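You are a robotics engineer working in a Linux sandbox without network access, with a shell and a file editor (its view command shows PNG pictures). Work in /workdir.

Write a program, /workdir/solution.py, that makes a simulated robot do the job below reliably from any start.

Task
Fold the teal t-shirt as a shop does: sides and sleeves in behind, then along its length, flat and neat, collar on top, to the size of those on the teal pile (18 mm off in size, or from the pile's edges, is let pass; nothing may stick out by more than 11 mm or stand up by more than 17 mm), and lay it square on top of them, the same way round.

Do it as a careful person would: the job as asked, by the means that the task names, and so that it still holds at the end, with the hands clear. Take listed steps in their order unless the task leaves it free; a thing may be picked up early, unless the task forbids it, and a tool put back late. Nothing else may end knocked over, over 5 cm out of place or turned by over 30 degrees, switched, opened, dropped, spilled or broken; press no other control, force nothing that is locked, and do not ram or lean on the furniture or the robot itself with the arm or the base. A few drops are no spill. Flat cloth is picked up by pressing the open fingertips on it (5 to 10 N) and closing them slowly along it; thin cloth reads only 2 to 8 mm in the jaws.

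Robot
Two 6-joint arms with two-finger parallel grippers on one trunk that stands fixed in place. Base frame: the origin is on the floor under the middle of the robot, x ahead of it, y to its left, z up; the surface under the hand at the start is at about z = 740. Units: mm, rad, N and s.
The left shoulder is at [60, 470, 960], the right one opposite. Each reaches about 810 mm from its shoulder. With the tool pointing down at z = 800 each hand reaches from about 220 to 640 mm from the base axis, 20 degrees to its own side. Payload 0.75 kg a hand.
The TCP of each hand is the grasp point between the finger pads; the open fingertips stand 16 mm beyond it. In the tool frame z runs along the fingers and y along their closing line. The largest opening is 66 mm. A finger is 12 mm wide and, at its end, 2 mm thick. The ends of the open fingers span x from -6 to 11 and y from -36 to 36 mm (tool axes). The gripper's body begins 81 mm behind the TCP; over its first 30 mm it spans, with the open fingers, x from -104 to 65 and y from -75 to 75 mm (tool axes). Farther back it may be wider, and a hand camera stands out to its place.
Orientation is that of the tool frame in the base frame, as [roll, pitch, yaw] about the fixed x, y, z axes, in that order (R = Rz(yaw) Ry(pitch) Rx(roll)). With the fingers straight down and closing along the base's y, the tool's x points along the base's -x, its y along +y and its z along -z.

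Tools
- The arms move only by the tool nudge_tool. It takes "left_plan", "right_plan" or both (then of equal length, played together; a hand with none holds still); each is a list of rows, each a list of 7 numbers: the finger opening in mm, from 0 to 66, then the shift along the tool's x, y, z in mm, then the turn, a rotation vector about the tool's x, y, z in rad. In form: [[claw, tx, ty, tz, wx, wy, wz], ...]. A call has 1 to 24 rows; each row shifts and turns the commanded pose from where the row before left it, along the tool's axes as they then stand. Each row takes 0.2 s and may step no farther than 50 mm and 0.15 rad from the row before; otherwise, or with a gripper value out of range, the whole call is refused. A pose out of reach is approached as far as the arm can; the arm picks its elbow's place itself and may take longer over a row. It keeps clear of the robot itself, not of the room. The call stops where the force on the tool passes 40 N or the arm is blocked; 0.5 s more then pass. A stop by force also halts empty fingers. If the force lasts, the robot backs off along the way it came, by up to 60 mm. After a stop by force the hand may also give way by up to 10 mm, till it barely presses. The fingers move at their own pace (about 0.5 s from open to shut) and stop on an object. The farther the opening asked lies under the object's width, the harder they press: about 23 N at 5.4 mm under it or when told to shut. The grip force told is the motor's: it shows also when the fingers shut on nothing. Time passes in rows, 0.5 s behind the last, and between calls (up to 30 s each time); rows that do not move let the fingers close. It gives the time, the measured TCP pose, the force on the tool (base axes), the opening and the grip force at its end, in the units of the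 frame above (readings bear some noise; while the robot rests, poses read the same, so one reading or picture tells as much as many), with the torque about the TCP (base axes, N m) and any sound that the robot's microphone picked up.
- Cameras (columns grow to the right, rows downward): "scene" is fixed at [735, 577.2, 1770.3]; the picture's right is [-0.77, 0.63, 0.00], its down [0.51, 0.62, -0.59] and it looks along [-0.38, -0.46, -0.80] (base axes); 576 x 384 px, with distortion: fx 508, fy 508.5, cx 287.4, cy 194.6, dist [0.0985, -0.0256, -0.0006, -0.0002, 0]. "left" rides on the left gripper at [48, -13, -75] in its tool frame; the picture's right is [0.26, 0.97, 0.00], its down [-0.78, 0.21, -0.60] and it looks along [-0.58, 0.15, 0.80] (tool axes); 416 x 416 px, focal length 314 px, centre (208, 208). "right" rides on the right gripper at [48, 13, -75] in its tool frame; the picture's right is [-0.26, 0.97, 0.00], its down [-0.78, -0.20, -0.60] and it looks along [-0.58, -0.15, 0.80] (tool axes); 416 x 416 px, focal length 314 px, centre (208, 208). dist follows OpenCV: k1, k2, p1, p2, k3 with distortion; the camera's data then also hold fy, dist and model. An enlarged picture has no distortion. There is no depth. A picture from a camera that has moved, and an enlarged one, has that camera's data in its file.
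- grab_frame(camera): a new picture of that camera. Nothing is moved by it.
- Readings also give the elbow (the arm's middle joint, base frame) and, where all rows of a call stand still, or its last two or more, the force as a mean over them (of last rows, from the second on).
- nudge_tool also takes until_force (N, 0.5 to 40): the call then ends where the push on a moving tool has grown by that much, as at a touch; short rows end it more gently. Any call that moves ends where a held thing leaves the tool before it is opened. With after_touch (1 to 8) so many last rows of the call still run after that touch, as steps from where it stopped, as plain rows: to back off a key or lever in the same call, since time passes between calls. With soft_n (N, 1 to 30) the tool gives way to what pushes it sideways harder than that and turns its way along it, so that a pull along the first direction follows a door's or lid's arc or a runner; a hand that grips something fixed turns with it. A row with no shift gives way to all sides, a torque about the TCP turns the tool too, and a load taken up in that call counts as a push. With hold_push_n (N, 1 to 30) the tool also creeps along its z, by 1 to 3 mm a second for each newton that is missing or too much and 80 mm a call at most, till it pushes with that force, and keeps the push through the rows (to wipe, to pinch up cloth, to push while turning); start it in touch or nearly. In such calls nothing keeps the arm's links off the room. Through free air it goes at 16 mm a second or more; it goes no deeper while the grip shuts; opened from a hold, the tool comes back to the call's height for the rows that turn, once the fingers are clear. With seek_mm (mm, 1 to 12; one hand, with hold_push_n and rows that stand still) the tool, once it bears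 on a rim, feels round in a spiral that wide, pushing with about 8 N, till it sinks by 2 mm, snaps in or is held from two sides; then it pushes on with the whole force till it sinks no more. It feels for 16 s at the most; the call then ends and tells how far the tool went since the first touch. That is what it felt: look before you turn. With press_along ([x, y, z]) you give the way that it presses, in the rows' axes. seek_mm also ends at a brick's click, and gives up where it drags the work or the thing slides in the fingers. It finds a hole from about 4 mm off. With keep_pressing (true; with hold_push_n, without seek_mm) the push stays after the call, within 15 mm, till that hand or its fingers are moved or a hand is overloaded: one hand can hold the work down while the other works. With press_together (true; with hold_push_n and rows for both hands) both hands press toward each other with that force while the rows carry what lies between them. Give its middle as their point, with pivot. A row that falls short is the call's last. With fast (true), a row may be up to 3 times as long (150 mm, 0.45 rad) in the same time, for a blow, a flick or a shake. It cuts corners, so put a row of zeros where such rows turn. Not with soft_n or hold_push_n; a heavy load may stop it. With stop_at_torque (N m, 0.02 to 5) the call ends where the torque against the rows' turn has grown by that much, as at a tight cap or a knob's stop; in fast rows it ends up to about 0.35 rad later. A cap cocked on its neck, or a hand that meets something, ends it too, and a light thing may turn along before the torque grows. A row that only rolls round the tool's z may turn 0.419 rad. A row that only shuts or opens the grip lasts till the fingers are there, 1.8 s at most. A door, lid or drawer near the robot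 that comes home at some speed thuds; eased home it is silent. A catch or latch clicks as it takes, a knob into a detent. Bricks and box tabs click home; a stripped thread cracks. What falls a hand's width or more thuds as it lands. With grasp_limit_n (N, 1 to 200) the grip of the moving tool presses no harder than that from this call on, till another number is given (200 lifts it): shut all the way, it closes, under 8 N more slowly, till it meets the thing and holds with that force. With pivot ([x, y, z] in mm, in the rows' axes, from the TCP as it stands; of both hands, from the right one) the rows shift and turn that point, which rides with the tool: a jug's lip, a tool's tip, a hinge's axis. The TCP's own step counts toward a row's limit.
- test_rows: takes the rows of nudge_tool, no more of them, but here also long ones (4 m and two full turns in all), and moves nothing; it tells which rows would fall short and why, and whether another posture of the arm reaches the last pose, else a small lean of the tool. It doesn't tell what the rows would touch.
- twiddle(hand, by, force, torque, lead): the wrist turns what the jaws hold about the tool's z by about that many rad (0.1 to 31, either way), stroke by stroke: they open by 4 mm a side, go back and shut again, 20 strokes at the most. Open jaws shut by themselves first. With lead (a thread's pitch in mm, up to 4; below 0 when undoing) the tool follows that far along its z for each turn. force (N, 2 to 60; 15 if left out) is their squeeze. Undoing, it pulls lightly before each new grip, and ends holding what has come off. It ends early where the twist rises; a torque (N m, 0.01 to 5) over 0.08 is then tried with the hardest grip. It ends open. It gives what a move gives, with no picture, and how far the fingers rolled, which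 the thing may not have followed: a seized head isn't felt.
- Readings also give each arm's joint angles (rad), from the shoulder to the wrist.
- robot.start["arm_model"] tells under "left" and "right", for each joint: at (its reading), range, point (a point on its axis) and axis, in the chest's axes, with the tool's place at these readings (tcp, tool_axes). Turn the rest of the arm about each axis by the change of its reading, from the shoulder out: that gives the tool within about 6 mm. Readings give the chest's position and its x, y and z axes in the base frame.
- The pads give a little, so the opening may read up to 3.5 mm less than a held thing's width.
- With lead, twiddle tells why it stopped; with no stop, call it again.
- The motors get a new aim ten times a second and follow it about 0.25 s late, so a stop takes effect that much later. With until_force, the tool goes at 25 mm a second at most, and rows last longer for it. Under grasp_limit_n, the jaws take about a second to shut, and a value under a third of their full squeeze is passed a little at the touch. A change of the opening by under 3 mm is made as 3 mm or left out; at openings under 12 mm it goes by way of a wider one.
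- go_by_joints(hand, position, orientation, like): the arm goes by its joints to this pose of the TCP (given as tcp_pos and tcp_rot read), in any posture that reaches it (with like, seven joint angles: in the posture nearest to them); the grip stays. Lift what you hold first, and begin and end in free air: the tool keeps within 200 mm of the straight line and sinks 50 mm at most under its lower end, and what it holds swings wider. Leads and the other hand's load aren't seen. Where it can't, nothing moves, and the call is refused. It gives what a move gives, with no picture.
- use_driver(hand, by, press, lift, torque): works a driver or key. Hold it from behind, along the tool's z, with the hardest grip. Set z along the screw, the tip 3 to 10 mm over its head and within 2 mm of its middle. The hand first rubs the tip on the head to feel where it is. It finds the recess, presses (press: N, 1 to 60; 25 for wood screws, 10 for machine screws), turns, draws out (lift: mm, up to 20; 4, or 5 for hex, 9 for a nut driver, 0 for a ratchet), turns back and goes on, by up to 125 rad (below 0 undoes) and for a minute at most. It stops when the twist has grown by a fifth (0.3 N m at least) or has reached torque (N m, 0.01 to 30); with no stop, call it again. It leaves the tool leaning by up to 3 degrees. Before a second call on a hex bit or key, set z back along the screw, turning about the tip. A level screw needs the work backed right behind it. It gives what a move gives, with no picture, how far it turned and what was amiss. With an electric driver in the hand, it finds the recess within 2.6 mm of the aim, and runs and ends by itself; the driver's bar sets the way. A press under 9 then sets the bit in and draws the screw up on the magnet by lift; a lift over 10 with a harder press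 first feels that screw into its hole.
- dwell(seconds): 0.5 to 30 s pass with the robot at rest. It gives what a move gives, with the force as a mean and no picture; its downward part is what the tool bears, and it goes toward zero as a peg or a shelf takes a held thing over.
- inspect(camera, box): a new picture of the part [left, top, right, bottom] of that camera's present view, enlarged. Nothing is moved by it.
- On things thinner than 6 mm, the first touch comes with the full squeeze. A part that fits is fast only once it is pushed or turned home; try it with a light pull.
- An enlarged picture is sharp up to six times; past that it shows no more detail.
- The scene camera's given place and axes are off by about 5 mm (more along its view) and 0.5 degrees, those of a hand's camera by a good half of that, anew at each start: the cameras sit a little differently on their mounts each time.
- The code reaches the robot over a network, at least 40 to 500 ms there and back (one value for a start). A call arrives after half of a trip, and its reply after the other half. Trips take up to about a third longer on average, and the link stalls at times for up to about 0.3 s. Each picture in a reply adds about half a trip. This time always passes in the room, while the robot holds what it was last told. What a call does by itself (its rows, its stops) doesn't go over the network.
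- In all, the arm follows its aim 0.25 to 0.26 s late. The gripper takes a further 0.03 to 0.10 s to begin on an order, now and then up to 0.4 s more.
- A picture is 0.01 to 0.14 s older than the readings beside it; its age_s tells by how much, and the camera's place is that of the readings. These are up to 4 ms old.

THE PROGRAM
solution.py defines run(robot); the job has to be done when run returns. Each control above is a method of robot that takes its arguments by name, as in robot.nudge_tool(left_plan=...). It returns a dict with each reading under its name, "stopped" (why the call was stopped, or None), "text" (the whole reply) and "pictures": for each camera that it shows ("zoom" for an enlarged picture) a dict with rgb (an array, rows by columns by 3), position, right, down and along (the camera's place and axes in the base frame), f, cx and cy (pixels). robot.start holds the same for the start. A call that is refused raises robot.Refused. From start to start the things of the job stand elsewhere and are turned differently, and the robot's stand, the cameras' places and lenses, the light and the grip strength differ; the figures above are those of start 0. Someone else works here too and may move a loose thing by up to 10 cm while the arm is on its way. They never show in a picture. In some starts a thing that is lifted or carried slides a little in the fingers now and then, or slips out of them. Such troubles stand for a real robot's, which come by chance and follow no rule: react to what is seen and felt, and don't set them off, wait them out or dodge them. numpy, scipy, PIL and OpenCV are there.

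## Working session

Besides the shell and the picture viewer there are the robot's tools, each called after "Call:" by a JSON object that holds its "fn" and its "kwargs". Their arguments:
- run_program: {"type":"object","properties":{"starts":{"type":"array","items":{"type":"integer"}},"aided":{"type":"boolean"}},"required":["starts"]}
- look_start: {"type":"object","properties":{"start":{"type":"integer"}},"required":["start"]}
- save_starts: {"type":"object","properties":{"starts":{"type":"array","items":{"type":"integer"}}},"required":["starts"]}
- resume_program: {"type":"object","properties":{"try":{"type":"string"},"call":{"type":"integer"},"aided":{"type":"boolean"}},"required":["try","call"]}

Start 0 reads:
time_s: 0.0
left_tcp_pos: [389.5, 320.1, 1025.5]
left_tcp_rot: [3.131, -0.019, 3.14]
left_ft_force: [0.8, 0.1, 1.0]
left_wrist_torque: [-0.01, 0.01, -0.03]
left_finger_gap: 66.0
left_gripper_force: 0.0
left_joint angles: [0.428, 0.028, 0.0, 1.653, 0.0, 1.482, 0.424]
left_elbow: [122.1, 441.7, 1258.1]
right_tcp_pos: [349.0, -44.3, 991.6]
right_tcp_rot: [-3.124, -0.014, -3.133]
right_ft_force: [1.4, 0.4, 0.2]
right_wrist_torque: [-0.01, 0.01, 0.0]
right_finger_gap: 66.0
right_gripper_force: 0.1
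right_joint angles: [0.974, 0.604, 0.0, 0.906, 0.002, 1.655, 0.965]
right_elbow: [182.7, -289.0, 1173.0]
chest position: [0.2, -0.0, 960.0]
chest axes: [[1.0, 0.0004, 0.0], [-0.0004, 1.0, 0.0], [0.0, 0.0, 1.0]]
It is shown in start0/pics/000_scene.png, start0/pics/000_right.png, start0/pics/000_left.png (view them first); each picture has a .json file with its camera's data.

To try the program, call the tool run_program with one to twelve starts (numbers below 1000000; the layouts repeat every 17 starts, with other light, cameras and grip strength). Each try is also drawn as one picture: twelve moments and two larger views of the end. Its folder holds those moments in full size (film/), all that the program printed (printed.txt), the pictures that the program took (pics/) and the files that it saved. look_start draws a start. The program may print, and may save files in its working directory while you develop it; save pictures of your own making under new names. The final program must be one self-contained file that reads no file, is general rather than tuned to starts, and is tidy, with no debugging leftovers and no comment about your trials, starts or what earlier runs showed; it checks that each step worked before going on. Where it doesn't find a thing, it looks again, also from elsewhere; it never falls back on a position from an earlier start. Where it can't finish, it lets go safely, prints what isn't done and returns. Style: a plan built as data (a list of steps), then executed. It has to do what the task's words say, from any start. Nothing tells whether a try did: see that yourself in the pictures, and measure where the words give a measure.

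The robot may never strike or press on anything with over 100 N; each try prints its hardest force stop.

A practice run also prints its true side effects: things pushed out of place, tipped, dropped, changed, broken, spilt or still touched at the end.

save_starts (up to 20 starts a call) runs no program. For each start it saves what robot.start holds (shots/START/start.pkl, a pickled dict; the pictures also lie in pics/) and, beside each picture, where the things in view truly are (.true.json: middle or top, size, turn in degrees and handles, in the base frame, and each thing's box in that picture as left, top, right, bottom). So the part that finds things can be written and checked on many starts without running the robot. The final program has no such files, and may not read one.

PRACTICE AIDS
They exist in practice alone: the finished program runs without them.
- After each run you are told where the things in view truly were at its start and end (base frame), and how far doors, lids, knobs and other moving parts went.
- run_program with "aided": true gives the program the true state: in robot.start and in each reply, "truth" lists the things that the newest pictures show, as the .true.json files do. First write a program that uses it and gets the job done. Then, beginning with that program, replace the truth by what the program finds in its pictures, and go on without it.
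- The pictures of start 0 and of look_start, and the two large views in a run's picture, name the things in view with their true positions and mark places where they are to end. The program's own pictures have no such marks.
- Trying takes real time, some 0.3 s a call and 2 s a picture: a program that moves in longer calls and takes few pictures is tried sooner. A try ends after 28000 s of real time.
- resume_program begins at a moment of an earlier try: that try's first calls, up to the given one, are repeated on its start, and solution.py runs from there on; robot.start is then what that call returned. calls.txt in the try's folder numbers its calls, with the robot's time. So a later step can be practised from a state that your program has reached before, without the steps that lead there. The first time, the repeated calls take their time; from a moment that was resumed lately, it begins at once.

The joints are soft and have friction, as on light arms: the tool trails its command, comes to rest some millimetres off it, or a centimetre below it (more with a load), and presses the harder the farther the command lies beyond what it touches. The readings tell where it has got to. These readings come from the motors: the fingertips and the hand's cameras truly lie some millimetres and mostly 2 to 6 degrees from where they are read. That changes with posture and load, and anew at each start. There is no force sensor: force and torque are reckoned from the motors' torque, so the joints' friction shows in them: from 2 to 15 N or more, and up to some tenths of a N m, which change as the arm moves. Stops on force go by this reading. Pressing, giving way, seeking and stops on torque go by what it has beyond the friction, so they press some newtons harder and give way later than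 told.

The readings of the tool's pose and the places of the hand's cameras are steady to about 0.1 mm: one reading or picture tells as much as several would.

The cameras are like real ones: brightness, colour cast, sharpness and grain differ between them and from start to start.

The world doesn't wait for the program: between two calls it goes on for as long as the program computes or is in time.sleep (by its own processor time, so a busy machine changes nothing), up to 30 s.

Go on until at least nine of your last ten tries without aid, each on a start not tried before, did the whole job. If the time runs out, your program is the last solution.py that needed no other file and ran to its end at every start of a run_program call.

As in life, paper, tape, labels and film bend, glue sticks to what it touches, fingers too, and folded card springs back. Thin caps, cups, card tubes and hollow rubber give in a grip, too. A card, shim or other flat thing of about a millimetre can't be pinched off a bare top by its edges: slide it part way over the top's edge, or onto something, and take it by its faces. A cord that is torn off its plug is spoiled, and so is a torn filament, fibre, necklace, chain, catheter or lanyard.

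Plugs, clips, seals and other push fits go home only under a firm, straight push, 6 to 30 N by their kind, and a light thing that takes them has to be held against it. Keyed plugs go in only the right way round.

```bash
cd /workdir; ls -laR . | head -50; cat start0/pics/*.json; nproc; free -g; python3 -c "import numpy, scipy, cv2, PIL, sys; print(sys.version, numpy.__version__, scipy.__version__, cv2.__version__)"
```

```text
.:
total 16
drwxr-xr-x  4 agent agent 4096 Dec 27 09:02 .
drwxr-xr-x 22 root  root  4096 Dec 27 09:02 ..
drwxr-xr-x  2 agent agent 4096 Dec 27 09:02 pics
drwxr-xr-x  3 agent agent 4096 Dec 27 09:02 start0

./pics:
total 8
drwxr-xr-x 2 agent agent 4096 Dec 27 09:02 .
drwxr-xr-x 4 agent agent 4096 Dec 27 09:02 ..

./start0:
total 12
drwxr-xr-x 3 agent agent 4096 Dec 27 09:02 .
drwxr-xr-x 4 agent agent 4096 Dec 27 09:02 ..
drwxr-xr-x 2 agent agent 4096 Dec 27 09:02 pics

./start0/pics:
total 728
drwxr-xr-x 2 agent agent   4096 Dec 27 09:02 .
drwxr-xr-x 3 agent agent   4096 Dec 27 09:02 ..
-rw-r--r-- 1 agent agent    194 Jan  1  1970 000_left.json
-rw-r--r-- 1 agent agent 218074 Jan  1  1970 000_left.png
-rw-r--r-- 1 agent agent    196 Jan  1  1970 000_right.json
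-rw-r--r-- 1 agent agent 211850 Jan  1  1970 000_right.png
-rw-r--r-- 1 agent agent    274 Jan  1  1970 000_scene.json
-rw-r--r-- 1 agent agent 289017 Jan  1  1970 000_scene.png
{"position": [342.2, 306.8, 1099.5], "right": [-0.2527, 0.9675, 0.0128], "down": [0.788, 0.1981, 0.5829], "along": [0.5614, 0.1574, -0.8124], "f": 314.5, "cx": 208.0, "cy": 208.0, "age_s": 0.04}{"position": [302.0, -30.8, 1066.8], "right": [0.2483, 0.9684, -0.0232], "down": [0.7862, -0.1874, 0.589], "along": [0.566, -0.1644, -0.8079], "f": 314.5, "cx": 208.0, "cy": 208.0, "age_s": 0.043}{"position": [735.0, 577.2, 1770.3], "right": [-0.774, 0.6332, 0.0], "down": [0.509, 0.6222, -0.5948], "along": [-0.3766, -0.4603, -0.8039], "f": 508.0, "cx": 287.4, "cy": 194.6, "fy": 508.5, "dist": [0.0985, -0.0256, -0.0006, -0.0002, 0], "model": "radial", "age_s": 0.026}2
               total        used        free      shared  buff/cache   available
Mem:               3           0           3           0           0           3
Swap:              0           0           0
3.13.15 (main, Aug  5 2026, 12:25:43) [GCC 15.3.0] 2.3.5 1.16.1 4.12.0
```

View /workdir/start0/pics/000_scene.png

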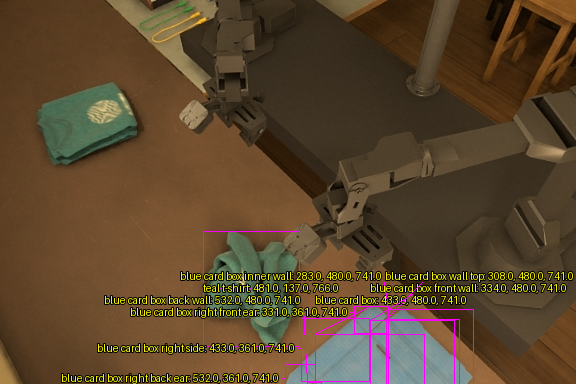

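View /workdir/start0/pics/000_right.png

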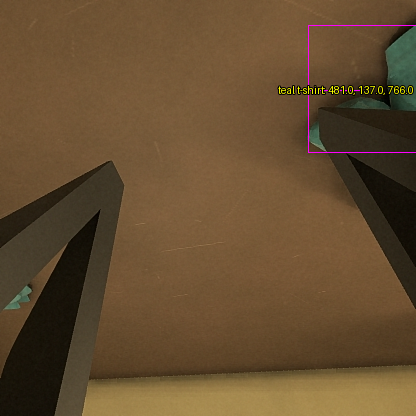

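View /workdir/start0/pics/000_left.png

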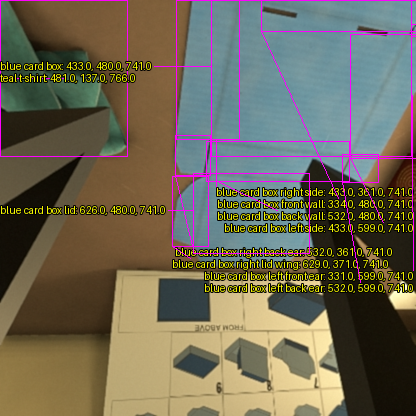

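Call:
{"fn": "save_starts", "kwargs": {"starts": [0,1,2,3,4,5,6,7,8,9,10,11,12,13,14,15,16]}}

```text
shots/0: start.pkl, pics/000_scene.true.json, pics/000_right.true.json, pics/000_left.true.json
shots/1: start.pkl, pics/000_scene.true.json, pics/000_right.true.json, pics/000_left.true.json
shots/2: start.pkl, pics/000_scene.true.json, pics/000_right.true.json, pics/000_left.true.json
shots/3: start.pkl, pics/000_scene.true.json, pics/000_right.true.json, pics/000_left.true.json
shots/4: start.pkl, pics/000_scene.true.json, pics/000_right.true.json, pics/000_left.true.json
shots/5: start.pkl, pics/000_scene.true.json, pics/000_right.true.json, pics/000_left.true.json
shots/6: start.pkl, pics/000_scene.true.json, pics/000_right.true.json, pics/000_left.true.json
shots/7: start.pkl, pics/000_scene.true.json, pics/000_right.true.json, pics/000_left.true.json
shots/8: start.pkl, pics/000_scene.true.json, pics/000_right.true.json, pics/000_left.true.json
shots/9: start.pkl, pics/000_scene.true.json, pics/000_right.true.json, pics/000_left.true.json
shots/10: start.pkl, pics/000_scene.true.json, pics/000_right.true.json, pics/000_left.true.json
shots/11: start.pkl, pics/000_scene.true.json, pics/000_right.true.json, pics/000_left.true.json
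shots/12: start.pkl, pics/000_scene.true.json, pics/000_right.true.json, pics/000_left.true.json
shots/13: start.pkl, pics/000_scene.true.json, pics/000_right.true.json, pics/000_left.true.json
shots/14: start.pkl, pics/000_scene.true.json, pics/000_right.true.json, pics/000_left.true.json
shots/15: start.pkl, pics/000_scene.true.json, pics/000_right.true.json, pics/000_left.true.json
shots/16: start.pkl, pics/000_scene.true.json, pics/000_right.true.json, pics/000_left.true.json
```

```bash
cd /workdir; ls shots/0 shots/0/pics; cat shots/0/pics/000_scene.true.json; python3 -c "
import pickle,pprint
s=pickle.load(open('shots/0/start.pkl','rb'))
for k,v in s.items():
    if k=='pictures':
        for c,p in v.items(): print(c,{a:(b.shape if a=='rgb' else b) for a,b in p.items()})
    else: print(k,v)
"
python3 -c "
from PIL import Image
import pickle
for g,rng in enumerate([range(0,9),range(9,17)]):
    M=Image.new('RGB',(576*3,384*3))
    for j,i in enumerate(rng):
        s=pickle.load(open(f'shots/{i}/start.pkl','rb'))
        M.paste(Image.fromarray(s['pictures']['scene']['rgb']),(576*(j%3),384*(j//3)))
    M.save(f'pics/m{g}.png')
"
```

```text
shots/0:
pics
start.pkl

shots/0/pics:
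000_left.json
000_left.png
000_left.true.json
000_right.json
000_right.png
000_right.true.json
000_scene.json
000_scene.png
000_scene.true.json
{"time_s": 0.0, "things": [{"name": "teal t-shirt", "centre": [481.0, 137.0, 766.0], "corners": [[354.0, 152.0, 745.0], [438.0, 10.0, 769.0], [601.0, 127.0, 743.0], [524.0, 280.0, 748.0]], "top_z": 820.0, "own_corners": [[422.0, 136.0, 746.0], [464.0, 170.0, 742.0], [478.0, 102.0, 741.0], [534.0, 273.0, 747.0]], "lies_open": 0.2, "neck": [533.0, 158.0, 742.0], "box": [203, 231, 299, 346]}, {"name": "blue card box right side", "centre": [433.0, 361.0, 741.0], "moves": "turns", "axis": [-1.0, 0.0, 0.0], "pivot": [433.0, 384.0, 741.0], "now": 0.0, "shut_open": [90.0, 0.0], "box": [301, 318, 369, 381]}, {"name": "blue card box right front ear", "centre": [331.0, 361.0, 741.0], "handles": [[309.0, 365.0, 741.0]], "moves": "turns", "axis": [0.0, 1.0, 0.0], "pivot": [360.0, 360.0, 741.0], "now": -0.0, "shut_open": [90.0, 0.0], "box": [354, 306, 388, 333]}, {"name": "blue card box right back ear", "centre": [532.0, 361.0, 741.0], "handles": [[551.0, 365.0, 741.0]], "moves": "turns", "axis": [0.0, -1.0, 0.0], "pivot": [506.0, 360.0, 741.0], "now": 0.0, "shut_open": [90.0, 0.0], "box": [285, 364, 315, 390]}, {"name": "blue card box", "centre": [433.0, 480.0, 741.0], "size": [193.0, 153.0, 3.0], "yaw": -90.0, "tilt": 0, "foot_top_z": [740.0, 743.0], "box": [315, 334, 424, 391]}, {"name": "blue card box front wall", "centre": [334.0, 480.0, 741.0], "moves": "turns", "axis": [0.0, 1.0, 0.0], "pivot": [357.0, 480.0, 741.0], "now": -0.0, "shut_open": [90.0, 0.0], "box": [370, 320, 454, 391]}, {"name": "blue card box wall top", "centre": [308.0, 480.0, 741.0], "moves": "turns", "axis": [0.0, 1.0, 0.0], "pivot": [312.0, 480.0, 741.0], "now": -0.0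, "shut_open": [90.0, 0.0], "box": [386, 319, 459, 391]}, {"name": "blue card box inner wall", "centre": [283.0, 480.0, 741.0], "handles": [[268.0, 480.0, 741.0]], "moves": "turns", "axis": [0.0, 1.0, 0.0], "pivot": [305.0, 480.0, 741.0], "now": 0.0, "shut_open": [90.0, 0.0], "box": [388, 309, 473, 392]}, {"name": "blue card box back wall", "centre": [532.0, 480.0, 741.0], "moves": "turns", "axis": [0.0, -1.0, 0.0], "pivot": [510.0, 480.0, 741.0], "now": -0.0, "shut_open": [90.0, 0.0], "box": [307, 382, 321, 390]}, {"name": "blue card box right lid wing", "centre": [629.0, 371.0, 741.0], "handles": [[639.0, 359.0, 741.0]], "moves": "turns", "axis": [-1.0, 0.0, 0.0], "pivot": [626.0, 388.0, 741.0], "now": 0.0, "shut_open": [90.0, 0.0]}, {"name": "blue card box left side", "centre": [433.0, 599.0, 741.0], "moves": "turns", "axis": [1.0, 0.0, 0.0], "pivot": [433.0, 577.0, 741.0], "now": 0.0, "shut_open": [90.0, 0.0]}, {"name": "blue card box lid", "centre": [626.0, 480.0, 741.0], "moves": "turns", "axis": [0.0, -1.0, 0.0], "pivot": [555.0, 480.0, 741.0], "now": 0.0, "shut_open": [90.0, 0.0]}, {"name": "blue card box left front ear", "centre": [331.0, 599.0, 741.0], "handles": [[309.0, 590.0, 741.0]], "moves": "turns", "axis": [0.0, 1.0, 0.0], "pivot": [360.0, 600.0, 741.0], "now": -0.0, "shut_open": [90.0, 0.0]}, {"name": "blue card box left back ear", "centre": [532.0, 599.0, 741.0], "handles": [[551.0, 590.0, 741.0]], "moves": "turns", "axis": [0.0, -1.0, 0.0], "pivot": [506.0, 600.0, 741.0], "now": 0.0, "shut_open": [90.0, 0.0]}]}stopped None
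text time_s: 0.0
left_tcp_pos: [389.5, 320.1, 1025.5]
left_tcp_rot: [3.131, -0.019, 3.14]
left_ft_force: [0.8, 0.1, 1.0]
left_wrist_torque: [-0.01, 0.01, -0.03]
left_finger_gap: 66.0
left_gripper_force: 0.0
left_joint angles: [0.428, 0.028, 0.0, 1.653, 0.0, 1.482, 0.424]
left_elbow: [122.1, 441.7, 1258.1]
right_tcp_pos: [349.0, -44.3, 991.6]
right_tcp_rot: [-3.124, -0.014, -3.133]
right_ft_force: [1.4, 0.4, 0.2]
right_wrist_torque: [-0.01, 0.01, 0.0]
right_finger_gap: 66.0
right_gripper_force: 0.1
right_joint angles: [0.974, 0.604, 0.0, 0.906, 0.002, 1.655, 0.965]
right_elbow: [182.7, -289.0, 1173.0]
chest position: [0.2, -0.0, 960.0]
chest axes: [[1.0, 0.0004, 0.0], [-0.0004, 1.0, 0.0], [0.0, 0.0, 1.0]]
time_s 0.0
left_tcp_pos [389.5, 320.1, 1025.5]
left_tcp_rot [3.131, -0.019, 3.14]
left_ft_force [0.8, 0.1, 1.0]
left_wrist_torque [-0.01, 0.01, -0.03]
left_finger_gap 66.0
left_gripper_force 0.0
left_joint angles [0.428, 0.028, 0.0, 1.653, 0.0, 1.482, 0.424]
left_elbow [122.1, 441.7, 1258.1]
right_tcp_pos [349.0, -44.3, 991.6]
right_tcp_rot [-3.124, -0.014, -3.133]
right_ft_force [1.4, 0.4, 0.2]
right_wrist_torque [-0.01, 0.01, 0.0]
right_finger_gap 66.0
right_gripper_force 0.1
right_joint angles [0.974, 0.604, 0.0, 0.906, 0.002, 1.655, 0.965]
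right_elbow [182.7, -289.0, 1173.0]
chest position [0.2, -0.0, 960.0]
chest axes [[1.0, 0.0004, 0.0], [-0.0004, 1.0, 0.0], [0.0, 0.0, 1.0]]
scene {'position': array([ 735. ,  577.2, 1770.3]), 'right': array([-0.774 ,  0.6332,  0.    ]), 'down': array([ 0.509 ,  0.6222, -0.5948]), 'along': array([-0.3766, -0.4603, -0.8039]), 'f': 508.0, 'cx': 287.4, 'cy': 194.6, 'fy': 508.5, 'dist': array([ 0.0985, -0.0256, -0.0006, -0.0002,  0.    ]), 'model': 'radial', 'age_s': 0.026, 'rgb': (384, 576, 3)}
right {'position': array([ 302. ,  -30.8, 1066.8]), 'right': array([ 0.2483,  0.9684, -0.0232]), 'down': array([ 0.7862, -0.1874,  0.589 ]), 'along': array([ 0.566 , -0.1644, -0.8079]), 'f': 314.5, 'cx': 208.0, 'cy': 208.0, 'age_s': 0.043, 'rgb': (416, 416, 3)}
left {'position': array([ 342.2,  306.8, 1099.5]), 'right': array([-0.2527,  0.9675,  0.0128]), 'down': array([0.788 , 0.1981, 0.5829]), 'along': array([ 0.5614,  0.1574, -0.8124]), 'f': 314.5, 'cx': 208.0, 'cy': 208.0, 'age_s': 0.04, 'rgb': (416, 416, 3)}
arm_model {'left': {'at': [0.42778, 0.02845, 0.0, 1.65248, -0.00087, 1.48213, 0.42464], 'range': [[-3.05433, 3.05433], [-1.81514, 1.22173], [0.0, 0.0], [0.03491, 3.10669], [-3.05433, 3.05433], [-1.8326, 2.19911], [-3.05433, 3.05433]], 'point': [[60.0, 470.0, -48.0], [60.0, 470.0, 0.0], [60.0, 470.0, 0.0], [121.9, 441.8, 298.2], [302.8, 359.3, 276.2], [393.2, 318.0, 265.2], [391.2, 319.1, 160.5]], 'axis': [[0.0, 0.0, -1.0], [0.4149, 0.9099, 0.0], [0.0, 0.0, 0.0], [0.4149, 0.9099, 0.0], [-0.9044, 0.4124, 0.1099], [0.415, 0.9098, 0.0009], [0.0192, -0.0097, 0.9998]], 'slides': [False, False, False, False, False, False, False], 'tcp': [389.5, 320.0, 65.5], 'tool_axes': [[-0.9998, 0.0025, 0.0184], [0.0026, 1.0, 0.0096], [-0.0184, 0.0097, -0.9998]]}, 'right': {'at': [0.97389, 0.60371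, 0.0, 0.9067, 0.00157, 1.6544, 0.96464], 'range': [[-3.05433, 3.05433], [-1.81514, 1.22173], [0.0, 0.0], [0.03491, 3.10669], [-3.05433, 3.05433], [-1.8326, 2.19911], [-3.05433, 3.05433]], 'point': [[60.0, -470.0, -48.1], [60.0, -470.0, 0.0], [60.0, -470.0, 0.0], [183.3, -288.6, 213.1], [295.5, -123.5, 225.2], [351.6, -40.9, 231.2], [350.1, -42.8, 126.5]], 'axis': [[0.0, 0.0, 1.0], [-0.8271, 0.5621, 0.0], [0.0, 0.0, 0.0], [-0.8271, 0.5621, 0.0], [0.561, 0.8256, 0.0603], [-0.8271, 0.562, 0.0015], [-0.0143, -0.0184, -0.9997]], 'slides': [False, False, False, False, False, False, False], 'tcp': [348.8, -44.6, 31.6], 'tool_axes': [[-0.9999, -0.0085, 0.0137], [-0.0087, 0.9998, -0.0183], [-0.0135, -0.0184, -0.9997]]}}
```

View /workdir/pics/m0.png

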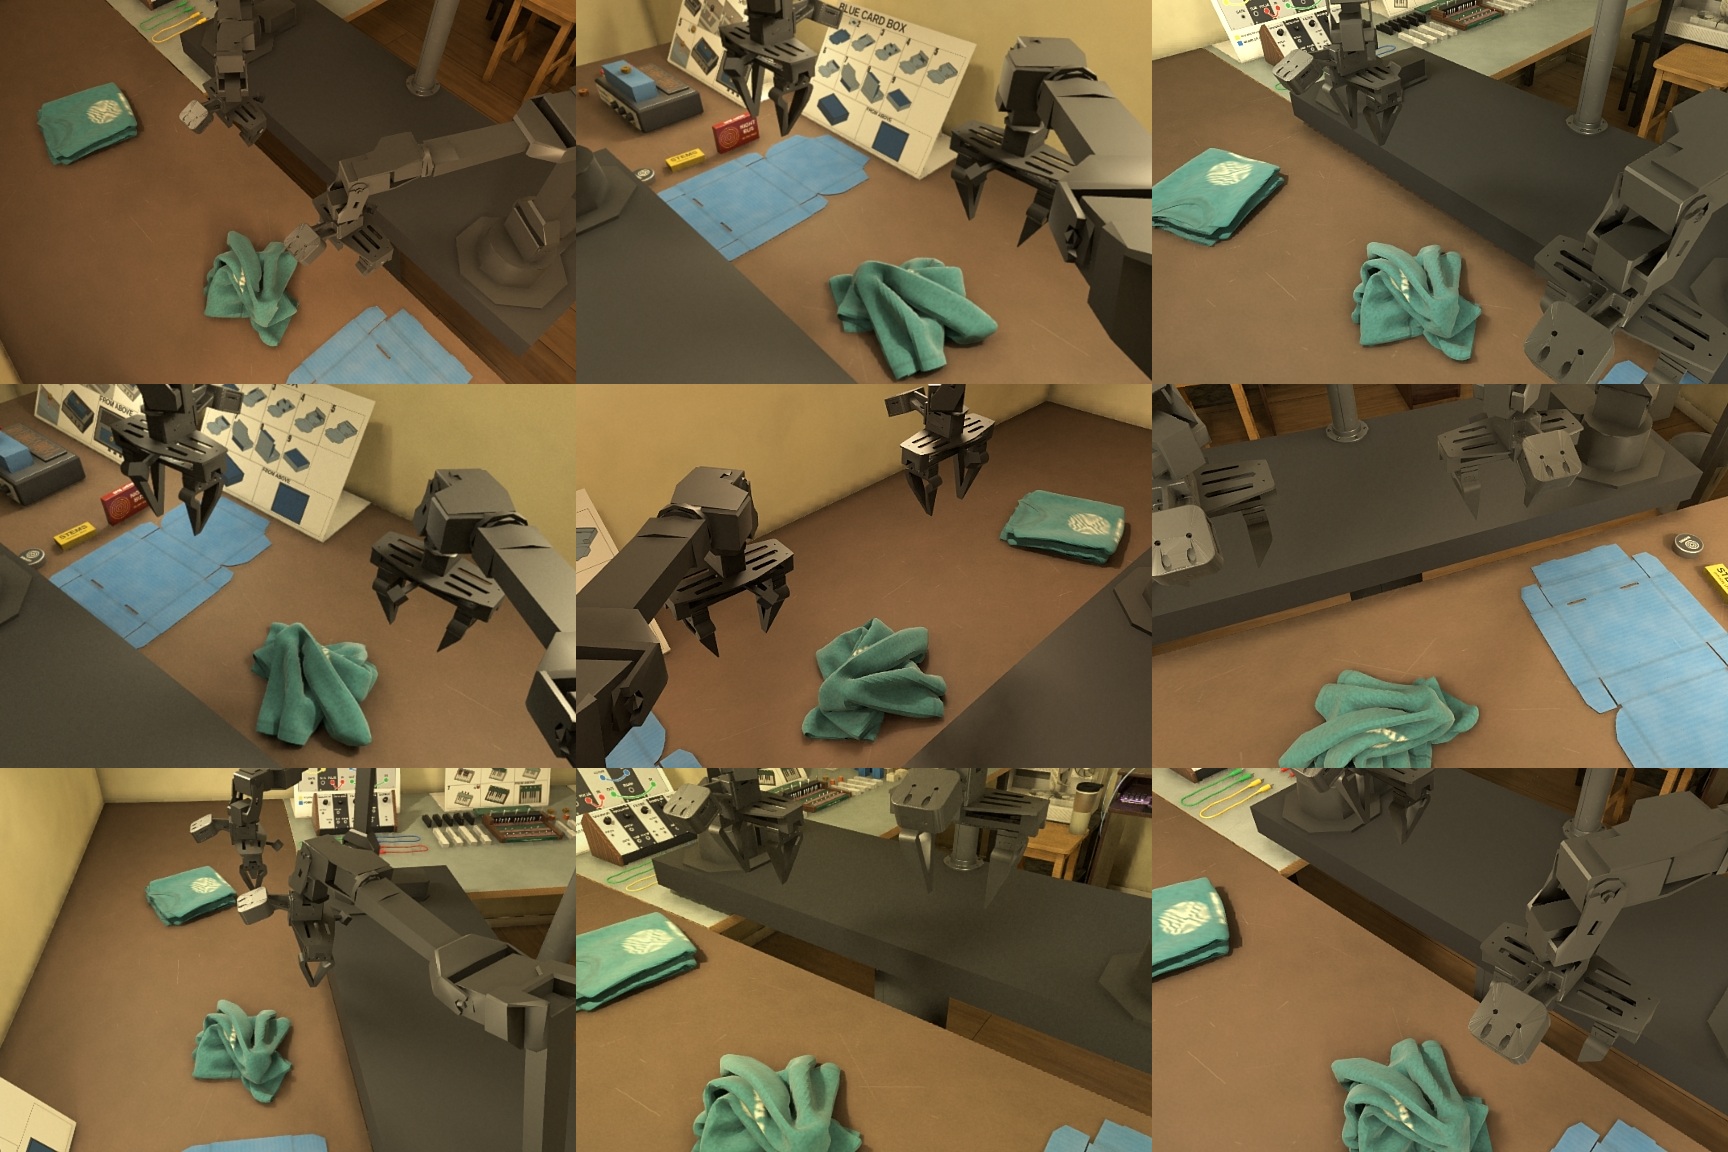

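View /workdir/pics/m1.png

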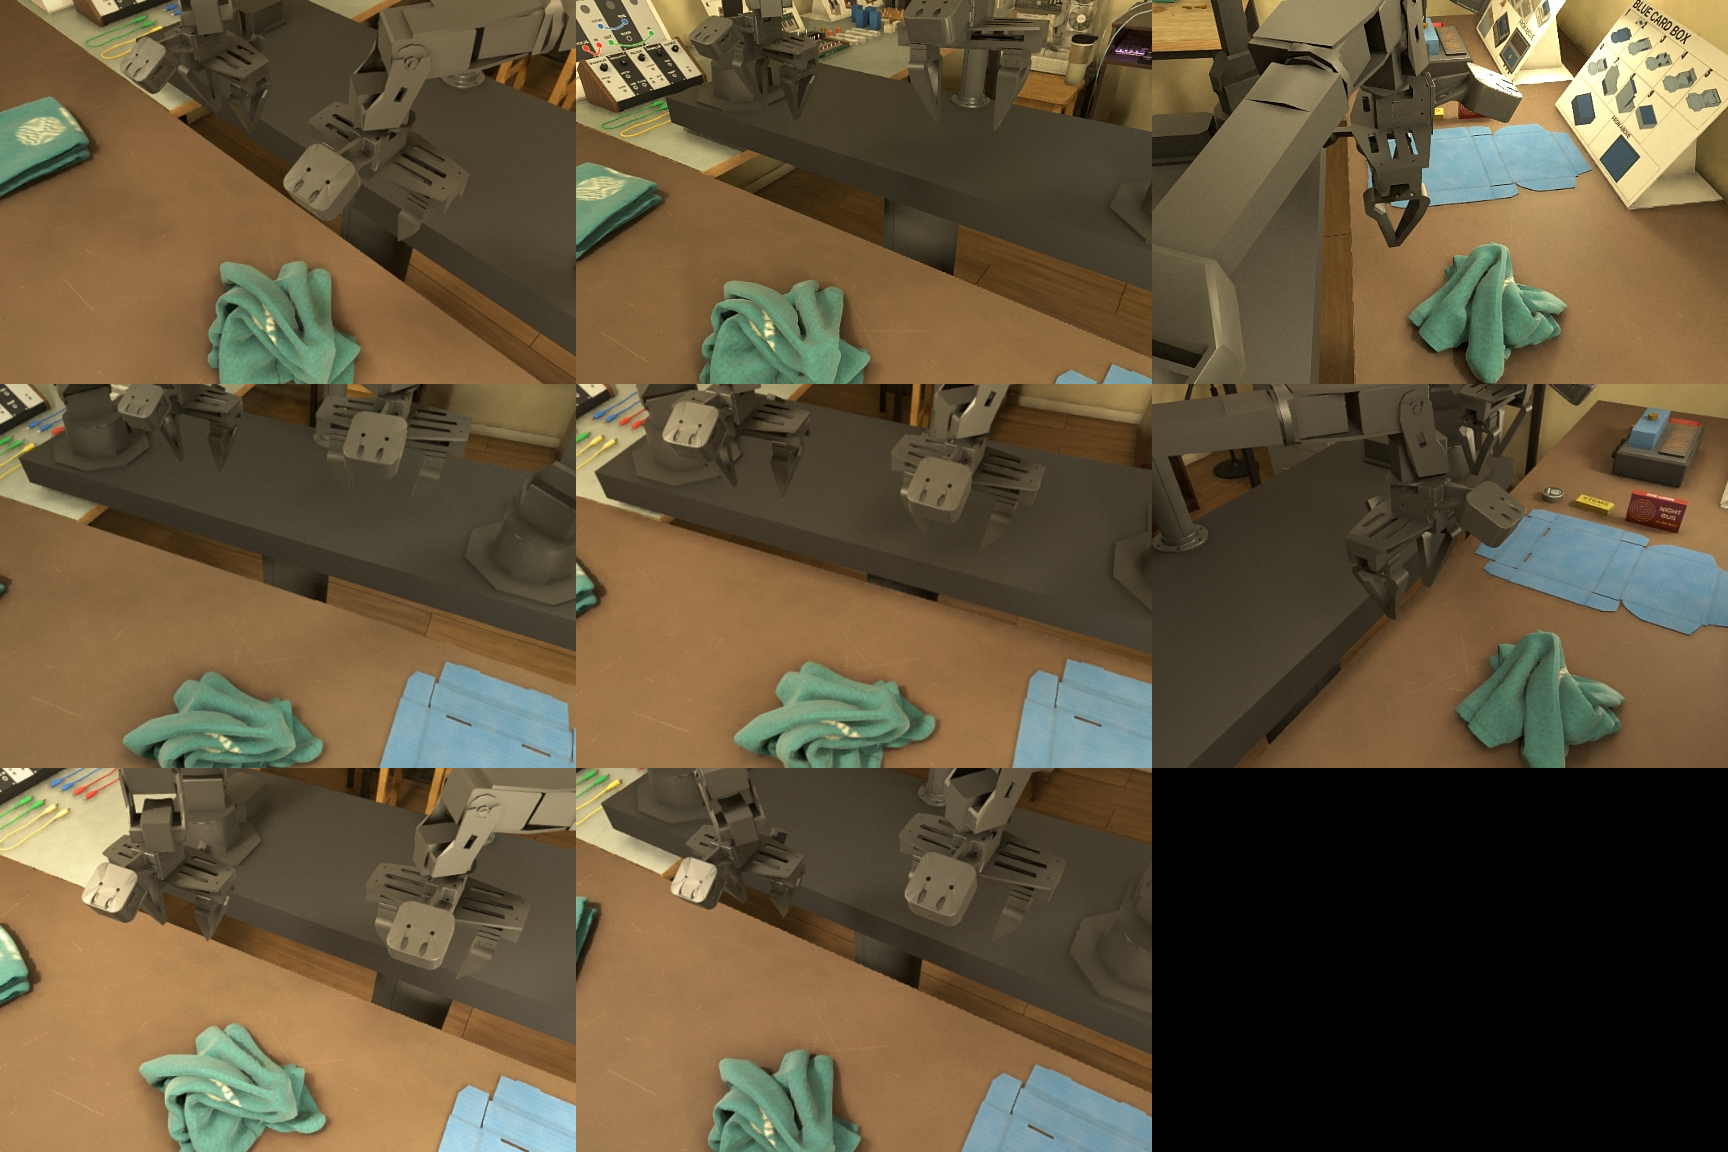

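```bash
cd /workdir; python3 -c "
import json,pickle,numpy as np
for i in range(17):
    seen={}
    for c in ['scene','left','right']:
        d=json.load(open(f'shots/{i}/pics/000_{c}.true.json'))
        for t in d['things']: seen[t['name']]=t
    s=pickle.load(open(f'shots/{i}/start.pkl','rb'))
    t=seen.get('teal t-shirt')
    print(i,{k:v for k,v in t.items() if k not in('name','box')})
    print('   ',[ (n,seen[n]['centre']) for n in seen if not n.startswith('blue card box ') and n!='teal t-shirt'])
    print('   ',s['pictures']['scene']['position'],s['pictures']['scene']['f'],s['left_tcp_pos'],s['right_tcp_pos'],s['chest position'],s['chest axes'][0], s['arm_model']['left']['point'][1], s['arm_model']['right']['point'][1])
"

```

```text
0 {'centre': [481.0, 137.0, 766.0], 'corners': [[354.0, 152.0, 745.0], [438.0, 10.0, 769.0], [601.0, 127.0, 743.0], [524.0, 280.0, 748.0]], 'top_z': 820.0, 'own_corners': [[422.0, 136.0, 746.0], [464.0, 170.0, 742.0], [478.0, 102.0, 741.0], [534.0, 273.0, 747.0]], 'lies_open': 0.2, 'neck': [533.0, 158.0, 742.0]}
    [('blue card box', [433.0, 480.0, 741.0])]
    [ 735.   577.2 1770.3] 508.0 [389.5, 320.1, 1025.5] [349.0, -44.3, 991.6] [0.2, -0.0, 960.0] [1.0, 0.0004, 0.0] [60.0, 470.0, 0.0] [60.0, -470.0, 0.0]
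1 {'centre': [368.0, -62.0, 766.0], 'corners': [[259.0, -131.0, 745.0], [414.0, -188.0, 769.0], [467.0, 5.0, 743.0], [311.0, 76.0, 748.0]], 'top_z': 820.0, 'own_corners': [[322.0, -101.0, 746.0], [333.0, -48.0, 742.0], [387.0, -91.0, 741.0], [323.0, 77.0, 747.0]], 'lies_open': 0.2, 'neck': [395.0, -14.0, 742.0]}
    [('folded teal t-shirt', [466.0, -512.0, 750.0]), ('blue card box', [333.0, 380.0, 741.0])]
    [ -65.8 -398.8 1388.6] 508.0 [265.9, 117.0, 1067.4] [378.6, -174.1, 998.2] [0.0, 0.1, 960.0] [1.0, 0.0, 0.0] [60.0, 470.0, 0.0] [60.0, -470.0, 0.0]
2 {'centre': [354.0, 35.0, 766.0], 'corners': [[225.0, 28.0, 745.0], [333.0, -97.0, 770.0], [474.0, 45.0, 743.0], [372.0, 184.0, 748.0]], 'top_z': 820.0, 'own_corners': [[295.0, 24.0, 746.0], [331.0, 65.0, 742.0], [357.0, 0.0, 741.0], [383.0, 178.0, 747.0]], 'lies_open': 0.2, 'neck': [401.0, 64.0, 742.0]}
    [('blue card box', [333.0, 480.0, 741.0]), ('cased cassette', [450.0, 671.0, 775.0]), ('box leaflet', [747.0, 480.0, 873.0])]
    [ 722.5  476.1 1414.6] 508.0 [421.8, 384.2, 1005.9] [342.7, -79.5, 1022.8] [-0.1, 0.0, 959.9] [1.0, 0.0, 0.0] [60.0, 470.0, 0.0] [60.0, -470.0, 0.0]
3 {'centre': [353.0, -45.0, 766.0], 'corners': [[226.0, -23.0, 745.0], [303.0, -169.0, 769.0], [472.0, -62.0, 743.0], [403.0, 96.0, 748.0]], 'top_z': 820.0, 'own_corners': [[293.0, -43.0, 746.0], [337.0, -12.0, 742.0], [348.0, -80.0, 741.0], [413.0, 88.0, 747.0]], 'lies_open': 0.2, 'neck': [405.0, -27.0, 742.0]}
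    [('blue card box', [333.0, 380.0, 741.0])]
    [ -50.9 -315.9 1455.4] 508.0 [264.2, 120.0, 1070.5] [378.8, -173.5, 969.6] [-0.2, 0.1, 960.1] [1.0, 0.0, 0.0] [60.0, 470.0, 0.0] [60.0, -470.0, 0.0]
4 {'centre': [352.0, -45.0, 766.0], 'corners': [[226.0, -72.0, 745.0], [353.0, -179.0, 770.0], [469.0, -16.0, 743.0], [346.0, 104.0, 748.0]], 'top_z': 820.0, 'own_corners': [[296.0, -65.0, 746.0], [325.0, -20.0, 742.0], [360.0, -79.0, 741.0], [358.0, 101.0, 747.0]], 'lies_open': 0.21, 'neck': [394.0, -9.0, 742.0]}
    [('blue card box', [333.0, 380.0, 741.0]), ('box leaflet', [747.0, 380.0, 873.0])]
    [ -49.2  332.6 1418.1] 508.0 [388.5, 151.8, 968.6] [364.7, -202.9, 1030.4] [-0.1, 0.1, 959.9] [1.0, 0.0004, 0.0] [60.0, 470.0, 0.0] [60.0, -470.0, 0.0]
5 {'centre': [439.0, -117.0, 766.0], 'corners': [[311.0, -133.0, 745.0], [427.0, -251.0, 770.0], [557.0, -99.0, 743.0], [446.0, 32.0, 748.0]], 'top_z': 820.0, 'own_corners': [[381.0, -133.0, 746.0], [413.0, -90.0, 742.0], [444.0, -152.0, 741.0], [457.0, 28.0, 747.0]], 'lies_open': 0.2, 'neck': [484.0, -85.0, 742.0]}
    [('blue card box', [383.0, 330.0, 741.0])]
    [ 751.2 -137.7 1439.9] 498.6 [339.6, 99.0, 1043.9] [350.8, -227.4, 1066.0] [0.1, 0.0, 960.1] [1.0, 0.0004, 0.0] [60.0, 470.0, 0.0] [60.0, -470.0, 0.0]
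6 {'centre': [393.0, -25.0, 766.0], 'corners': [[281.0, -87.0, 745.0], [432.0, -153.0, 770.0], [497.0, 37.0, 743.0], [345.0, 117.0, 748.0]], 'top_z': 820.0, 'own_corners': [[346.0, -60.0, 746.0], [360.0, -8.0, 742.0], [411.0, -55.0, 741.0], [357.0, 117.0, 747.0]], 'lies_open': 0.2, 'neck': [423.0, 22.0, 742.0]}
    [('blue card box', [383.0, 330.0, 741.0])]
    [ 381.2  709.  1579.9] 508.0 [275.3, 88.7, 1053.8] [350.6, -227.1, 1036.7] [-0.0, 0.0, 960.1] [1.0, 0.0, 0.0] [60.0, 470.0, 0.0] [60.0, -470.0, 0.0]
7 {'centre': [523.0, 88.0, 766.0], 'corners': [[394.0, 100.0, 745.0], [482.0, -40.0, 769.0], [642.0, 80.0, 743.0], [562.0, 232.0, 748.0]], 'top_z': 820.0, 'own_corners': [[463.0, 86.0, 746.0], [504.0, 120.0, 742.0], [520.0, 53.0, 741.0], [573.0, 225.0, 747.0]], 'lies_open': 0.2, 'neck': [574.0, 110.0, 742.0]}
    [('folded teal t-shirt', [411.0, -414.0, 750.0]), ('blue card box', [433.0, 530.0, 741.0])]
    [ 823.3  441.1 1300.6] 508.0 [344.5, 236.1, 1058.9] [347.8, -51.8, 1008.0] [0.0, -0.0, 959.9] [1.0, 0.0, 0.0] [60.0, 470.0, 0.0] [60.0, -470.0, 0.0]
8 {'centre': [456.0, 96.0, 766.0], 'corners': [[334.0, 57.0, 745.0], [470.0, -37.0, 770.0], [569.0, 137.0, 743.0], [435.0, 244.0, 748.0]], 'top_z': 820.0, 'own_corners': [[402.0, 71.0, 746.0], [426.0, 119.0, 742.0], [468.0, 63.0, 741.0], [447.0, 242.0, 747.0]], 'lies_open': 0.2, 'neck': [494.0, 136.0, 742.0]}
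    [('blue card box', [433.0, 430.0, 741.0])]
    [ 675.3  344.  1466.9] 508.0 [388.2, 250.5, 1032.1] [274.3, -89.6, 1072.3] [0.0, -0.0, 959.8] [1.0, 0.0, 0.0] [60.0, 470.0, 0.0] [60.0, -470.0, 0.0]
9 {'centre': [423.0, 118.0, 766.0], 'corners': [[295.0, 105.0, 745.0], [409.0, -15.0, 770.0], [542.0, 133.0, 743.0], [434.0, 267.0, 748.0]], 'top_z': 820.0, 'own_corners': [[365.0, 104.0, 746.0], [399.0, 146.0, 742.0], [428.0, 83.0, 741.0], [446.0, 262.0, 747.0]], 'lies_open': 0.2, 'neck': [469.0, 149.0, 742.0]}
    [('blue card box', [433.0, 480.0, 741.0])]
    [ 675.9  408.2 1415.6] 508.0 [361.9, 208.1, 1016.5] [349.5, -41.0, 1007.0] [-0.1, 0.1, 960.2] [1.0, 0.0004, 0.0] [60.0, 470.0, 0.0] [60.0, -470.0, 0.0]
10 {'centre': [534.0, 77.0, 766.0], 'corners': [[405.0, 83.0, 745.0], [500.0, -52.0, 769.0], [654.0, 75.0, 743.0], [567.0, 223.0, 748.0]], 'top_z': 820.0, 'own_corners': [[475.0, 72.0, 746.0], [514.0, 108.0, 742.0], [533.0, 42.0, 741.0], [577.0, 216.0, 747.0]], 'lies_open': 0.2, 'neck': [584.0, 101.0, 742.0]}
    []
    [ 858.5  442.8 1268.2] 508.0 [350.8, 227.8, 1050.3] [344.8, -71.2, 992.0] [-0.1, -0.2, 959.9] [1.0, 0.0, 0.0] [60.0, 470.0, 0.0] [60.0, -470.0, 0.0]
11 {'centre': [432.0, 64.0, 766.0], 'corners': [[303.0, 76.0, 745.0], [392.0, -64.0, 770.0], [552.0, 57.0, 743.0], [471.0, 208.0, 748.0]], 'top_z': 820.0, 'own_corners': [[372.0, 61.0, 746.0], [413.0, 96.0, 742.0], [429.0, 29.0, 741.0], [481.0, 201.0, 747.0]], 'lies_open': 0.2, 'neck': [482.0, 86.0, 742.0]}
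    []
    [ 271.1 -427.  1378. ] 508.0 [309.2, 172.5, 1082.1] [284.7, -42.0, 1059.8] [0.1, 0.0, 960.0] [1.0, 0.0, 0.0] [60.0, 470.0, 0.0] [60.0, -470.0, 0.0]
12 {'centre': [552.0, 118.0, 766.0], 'corners': [[446.0, 45.0, 745.0], [603.0, -5.0, 769.0], [649.0, 190.0, 743.0], [490.0, 254.0, 748.0]], 'top_z': 820.0, 'own_corners': [[508.0, 78.0, 746.0], [517.0, 131.0, 742.0], [573.0, 90.0, 741.0], [502.0, 255.0, 747.0]], 'lies_open': 0.2, 'neck': [577.0, 168.0, 742.0]}
    [('blue card box', [433.0, 480.0, 741.0])]
    [ 815.9  346.8 1419.6] 474.1 [339.5, 245.0, 1091.4] [284.3, -46.6, 1035.4] [-0.0, -0.1, 960.0] [1.0, 0.0004, 0.0] [60.0, 470.0, 0.0] [60.0, -470.0, 0.0]
13 {'centre': [475.0, 42.0, 766.0], 'corners': [[375.0, -40.0, 745.0], [536.0, -77.0, 769.0], [565.0, 120.0, 743.0], [401.0, 172.0, 748.0]], 'top_z': 820.0, 'own_corners': [[434.0, -2.0, 746.0], [439.0, 52.0, 742.0], [497.0, 15.0, 741.0], [414.0, 174.0, 747.0]], 'lies_open': 0.2, 'neck': [495.0, 93.0, 742.0]}
    [('blue card box', [383.0, 430.0, 741.0])]
    [ 769.3  196.8 1420.1] 496.9 [323.7, 143.7, 1038.3] [332.6, -118.1, 1048.1] [-0.1, -0.0, 960.0] [1.0, 0.0, 0.0] [60.0, 470.0, 0.0] [60.0, -470.0, 0.0]
14 {'centre': [473.0, 42.0, 766.0], 'corners': [[366.0, -29.0, 745.0], [522.0, -82.0, 770.0], [571.0, 111.0, 743.0], [413.0, 179.0, 748.0]], 'top_z': 820.0, 'own_corners': [[428.0, 3.0, 746.0], [438.0, 56.0, 742.0], [493.0, 14.0, 741.0], [425.0, 180.0, 747.0]], 'lies_open': 0.2, 'neck': [499.0, 91.0, 742.0]}
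    [('blue card box', [383.0, 430.0, 741.0])]
    [ 583.4 -439.5 1351.9] 508.0 [320.2, 150.6, 1052.4] [340.5, -88.8, 1002.7] [0.2, 0.0, 960.0] [1.0, 0.0004, 0.0] [60.0, 470.0, 0.0] [60.0, -470.0, 0.0]
15 {'centre': [490.0, -160.0, 766.0], 'corners': [[371.0, -209.0, 745.0], [514.0, -292.0, 770.0], [599.0, -111.0, 743.0], [457.0, -14.0, 748.0]], 'top_z': 820.0, 'own_corners': [[438.0, -190.0, 746.0], [458.0, -140.0, 742.0], [504.0, -192.0, 741.0], [470.0, -16.0, 747.0]], 'lies_open': 0.21, 'neck': [525.0, -117.0, 742.0]}
    [('blue card box', [433.0, 280.0, 741.0])]
    [ 774.8   92.5 1435.7] 508.0 [350.2, 46.6, 1017.2] [415.4, -248.3, 995.1] [-0.0, 0.2, 960.0] [1.0, 0.0, 0.0] [60.0, 470.0, 0.0] [60.0, -470.0, 0.0]
16 {'centre': [544.0, 92.0, 766.0], 'corners': [[415.0, 103.0, 745.0], [505.0, -36.0, 770.0], [664.0, 85.0, 743.0], [582.0, 237.0, 748.0]], 'top_z': 820.0, 'own_corners': [[484.0, 89.0, 746.0], [525.0, 124.0, 742.0], [542.0, 57.0, 741.0], [592.0, 230.0, 747.0]], 'lies_open': 0.2, 'neck': [594.0, 114.0, 742.0]}
    [('blue card box', [433.0, 480.0, 741.0])]
    [ 730.   337.5 1481.5] 503.7 [338.9, 245.9, 1079.5] [349.0, -40.9, 967.6] [0.0, 0.0, 959.9] [1.0, 0.0, 0.0] [60.0, 470.0, 0.0] [60.0, -470.0, 0.0]
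```

Call:
{"fn": "look_start", "kwargs": {"start": 4}}

```text
time_s: 0.0
left_tcp_pos: [388.5, 151.8, 968.6]
left_tcp_rot: [3.126, -0.016, 3.14]
left_ft_force: [0.1, 0.1, 0.1]
left_wrist_torque: [-0.01, 0.0, 0.0]
left_finger_gap: 66.0
left_gripper_force: 0.0
left_joint angles: [0.77, 0.377, 0.0, 1.356, 0.0, 1.431, 0.766]
left_elbow: [179.1, 354.8, 1217.1]
right_tcp_pos: [364.7, -202.9, 1030.4]
right_tcp_rot: [-3.13, -0.015, -3.136]
right_ft_force: [-1.0, -0.5, -0.1]
right_wrist_torque: [0.0, 0.0, -0.02]
right_finger_gap: 66.0
right_gripper_force: 0.1
right_joint angles: [0.719, 0.169, 0.0, 1.452, 0.002, 1.539, 0.712]
right_elbow: [142.1, -397.9, 1246.0]
chest position: [-0.1, 0.1, 959.9]
chest axes: [[1.0, 0.0004, 0.0], [-0.0004, 1.0, 0.0], [0.0, 0.0, 1.0]]
pictures: runs/002_start4/pics/000_scene.png, runs/002_start4/pics/000_right.png, runs/002_start4/pics/000_left.png
```

View /workdir/runs/002_start4/pics/000_scene.png

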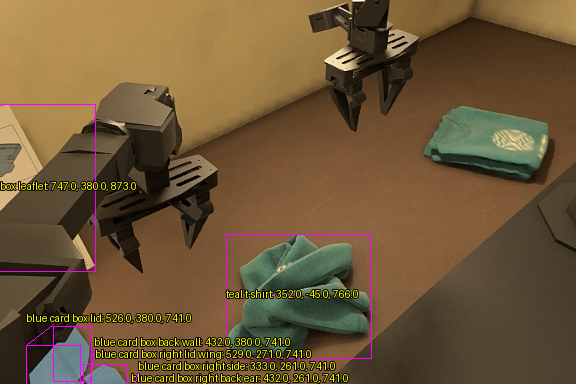

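```bash
cd /workdir; python3 -c "
import json,pickle,numpy as np
for i in range(17):
    for c in ['scene','left','right']:
        d=json.load(open(f'shots/{i}/pics/000_{c}.true.json'))
        for t in d['things']:
            if 'folded' in t['name'] or 'leaflet' in t['name']: print(i,c,t)
"
python3 -c "
from PIL import Image
import pickle
M=Image.new('RGB',(416*4,416*3))
for j,i in enumerate([1,2,4,7,12,15]):
    s=pickle.load(open(f'shots/{i}/start.pkl','rb'))
    M.paste(Image.fromarray(s['pictures']['left']['rgb']),(416*2*(j%2),416*(j//2)))
    M.paste(Image.fromarray(s['pictures']['right']['rgb']),(416*2*(j%2)+416,416*(j//2)))
M.save(f'pics/m2.png')
"
```

```text
1 scene {'name': 'folded teal t-shirt', 'centre': [460.0, -521.0, 771.0], 'size': [215.0, 244.0, 21.0], 'yaw': -58.0, 'tilt': 0, 'foot_top_z': [761.0, 781.0]}
1 scene {'name': 'folded teal t-shirt', 'centre': [466.0, -512.0, 750.0], 'size': [215.0, 244.0, 21.0], 'yaw': -61.0, 'tilt': 0, 'foot_top_z': [738.0, 762.0], 'box': [581, 386, 587, 395]}
1 left {'name': 'folded teal t-shirt', 'centre': [460.0, -521.0, 771.0], 'size': [215.0, 244.0, 21.0], 'yaw': -58.0, 'tilt': 0, 'foot_top_z': [761.0, 781.0]}
1 left {'name': 'folded teal t-shirt', 'centre': [466.0, -512.0, 750.0], 'size': [215.0, 244.0, 21.0], 'yaw': -61.0, 'tilt': 0, 'foot_top_z': [738.0, 762.0]}
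1 right {'name': 'folded teal t-shirt', 'centre': [460.0, -521.0, 771.0], 'size': [215.0, 244.0, 21.0], 'yaw': -58.0, 'tilt': 0, 'foot_top_z': [761.0, 781.0], 'box': [0, 172, 52, 228]}
1 right {'name': 'folded teal t-shirt', 'centre': [466.0, -512.0, 750.0], 'size': [215.0, 244.0, 21.0], 'yaw': -61.0, 'tilt': 0, 'foot_top_z': [738.0, 762.0], 'box': [0, 154, 65, 199]}
2 scene {'name': 'box leaflet', 'centre': [747.0, 480.0, 873.0], 'size': [420.0, 193.0, 265.0], 'yaw': -90.0, 'tilt': 0, 'foot_top_z': [740.0, 1005.0]}
2 left {'name': 'box leaflet', 'centre': [747.0, 480.0, 873.0], 'size': [420.0, 193.0, 265.0], 'yaw': -90.0, 'tilt': 0, 'foot_top_z': [740.0, 1005.0], 'box': [3, 208, 345, 416]}
2 right {'name': 'box leaflet', 'centre': [747.0, 480.0, 873.0], 'size': [420.0, 193.0, 265.0], 'yaw': -90.0, 'tilt': 0, 'foot_top_z': [740.0, 1005.0]}
4 scene {'name': 'box leaflet', 'centre': [747.0, 380.0, 873.0], 'size': [420.0, 193.0, 265.0], 'yaw': -90.0, 'tilt': 0, 'foot_top_z': [740.0, 1005.0], 'box': [-10, 104, 95, 271]}
4 left {'name': 'box leaflet', 'centre': [747.0, 380.0, 873.0], 'size': [420.0, 193.0, 265.0], 'yaw': -90.0, 'tilt': 0, 'foot_top_z': [740.0, 1005.0], 'box': [147, 248, 416, 416]}
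4 right {'name': 'box leaflet', 'centre': [747.0, 380.0, 873.0], 'size': [420.0, 193.0, 265.0], 'yaw': -90.0, 'tilt': 0, 'foot_top_z': [740.0, 1005.0]}
7 scene {'name': 'folded teal t-shirt', 'centre': [401.0, -412.0, 771.0], 'size': [215.0, 244.0, 21.0], 'yaw': -104.0, 'tilt': 0, 'foot_top_z': [761.0, 781.0], 'box': [-10, 143, 121, 232]}
7 scene {'name': 'folded teal t-shirt', 'centre': [411.0, -414.0, 750.0], 'size': [215.0, 244.0, 21.0], 'yaw': -107.0, 'tilt': 0, 'foot_top_z': [738.0, 762.0], 'box': [-10, 187, 121, 246]}
7 left {'name': 'folded teal t-shirt', 'centre': [401.0, -412.0, 771.0], 'size': [215.0, 244.0, 21.0], 'yaw': -104.0, 'tilt': 0, 'foot_top_z': [761.0, 781.0]}
7 left {'name': 'folded teal t-shirt', 'centre': [411.0, -414.0, 750.0], 'size': [215.0, 244.0, 21.0], 'yaw': -107.0, 'tilt': 0, 'foot_top_z': [738.0, 762.0]}
7 right {'name': 'folded teal t-shirt', 'centre': [401.0, -412.0, 771.0], 'size': [215.0, 244.0, 21.0], 'yaw': -104.0, 'tilt': 0, 'foot_top_z': [761.0, 781.0], 'box': [0, 148, 33, 246]}
7 right {'name': 'folded teal t-shirt', 'centre': [411.0, -414.0, 750.0], 'size': [215.0, 244.0, 21.0], 'yaw': -107.0, 'tilt': 0, 'foot_top_z': [738.0, 762.0], 'box': [0, 101, 44, 225]}
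```

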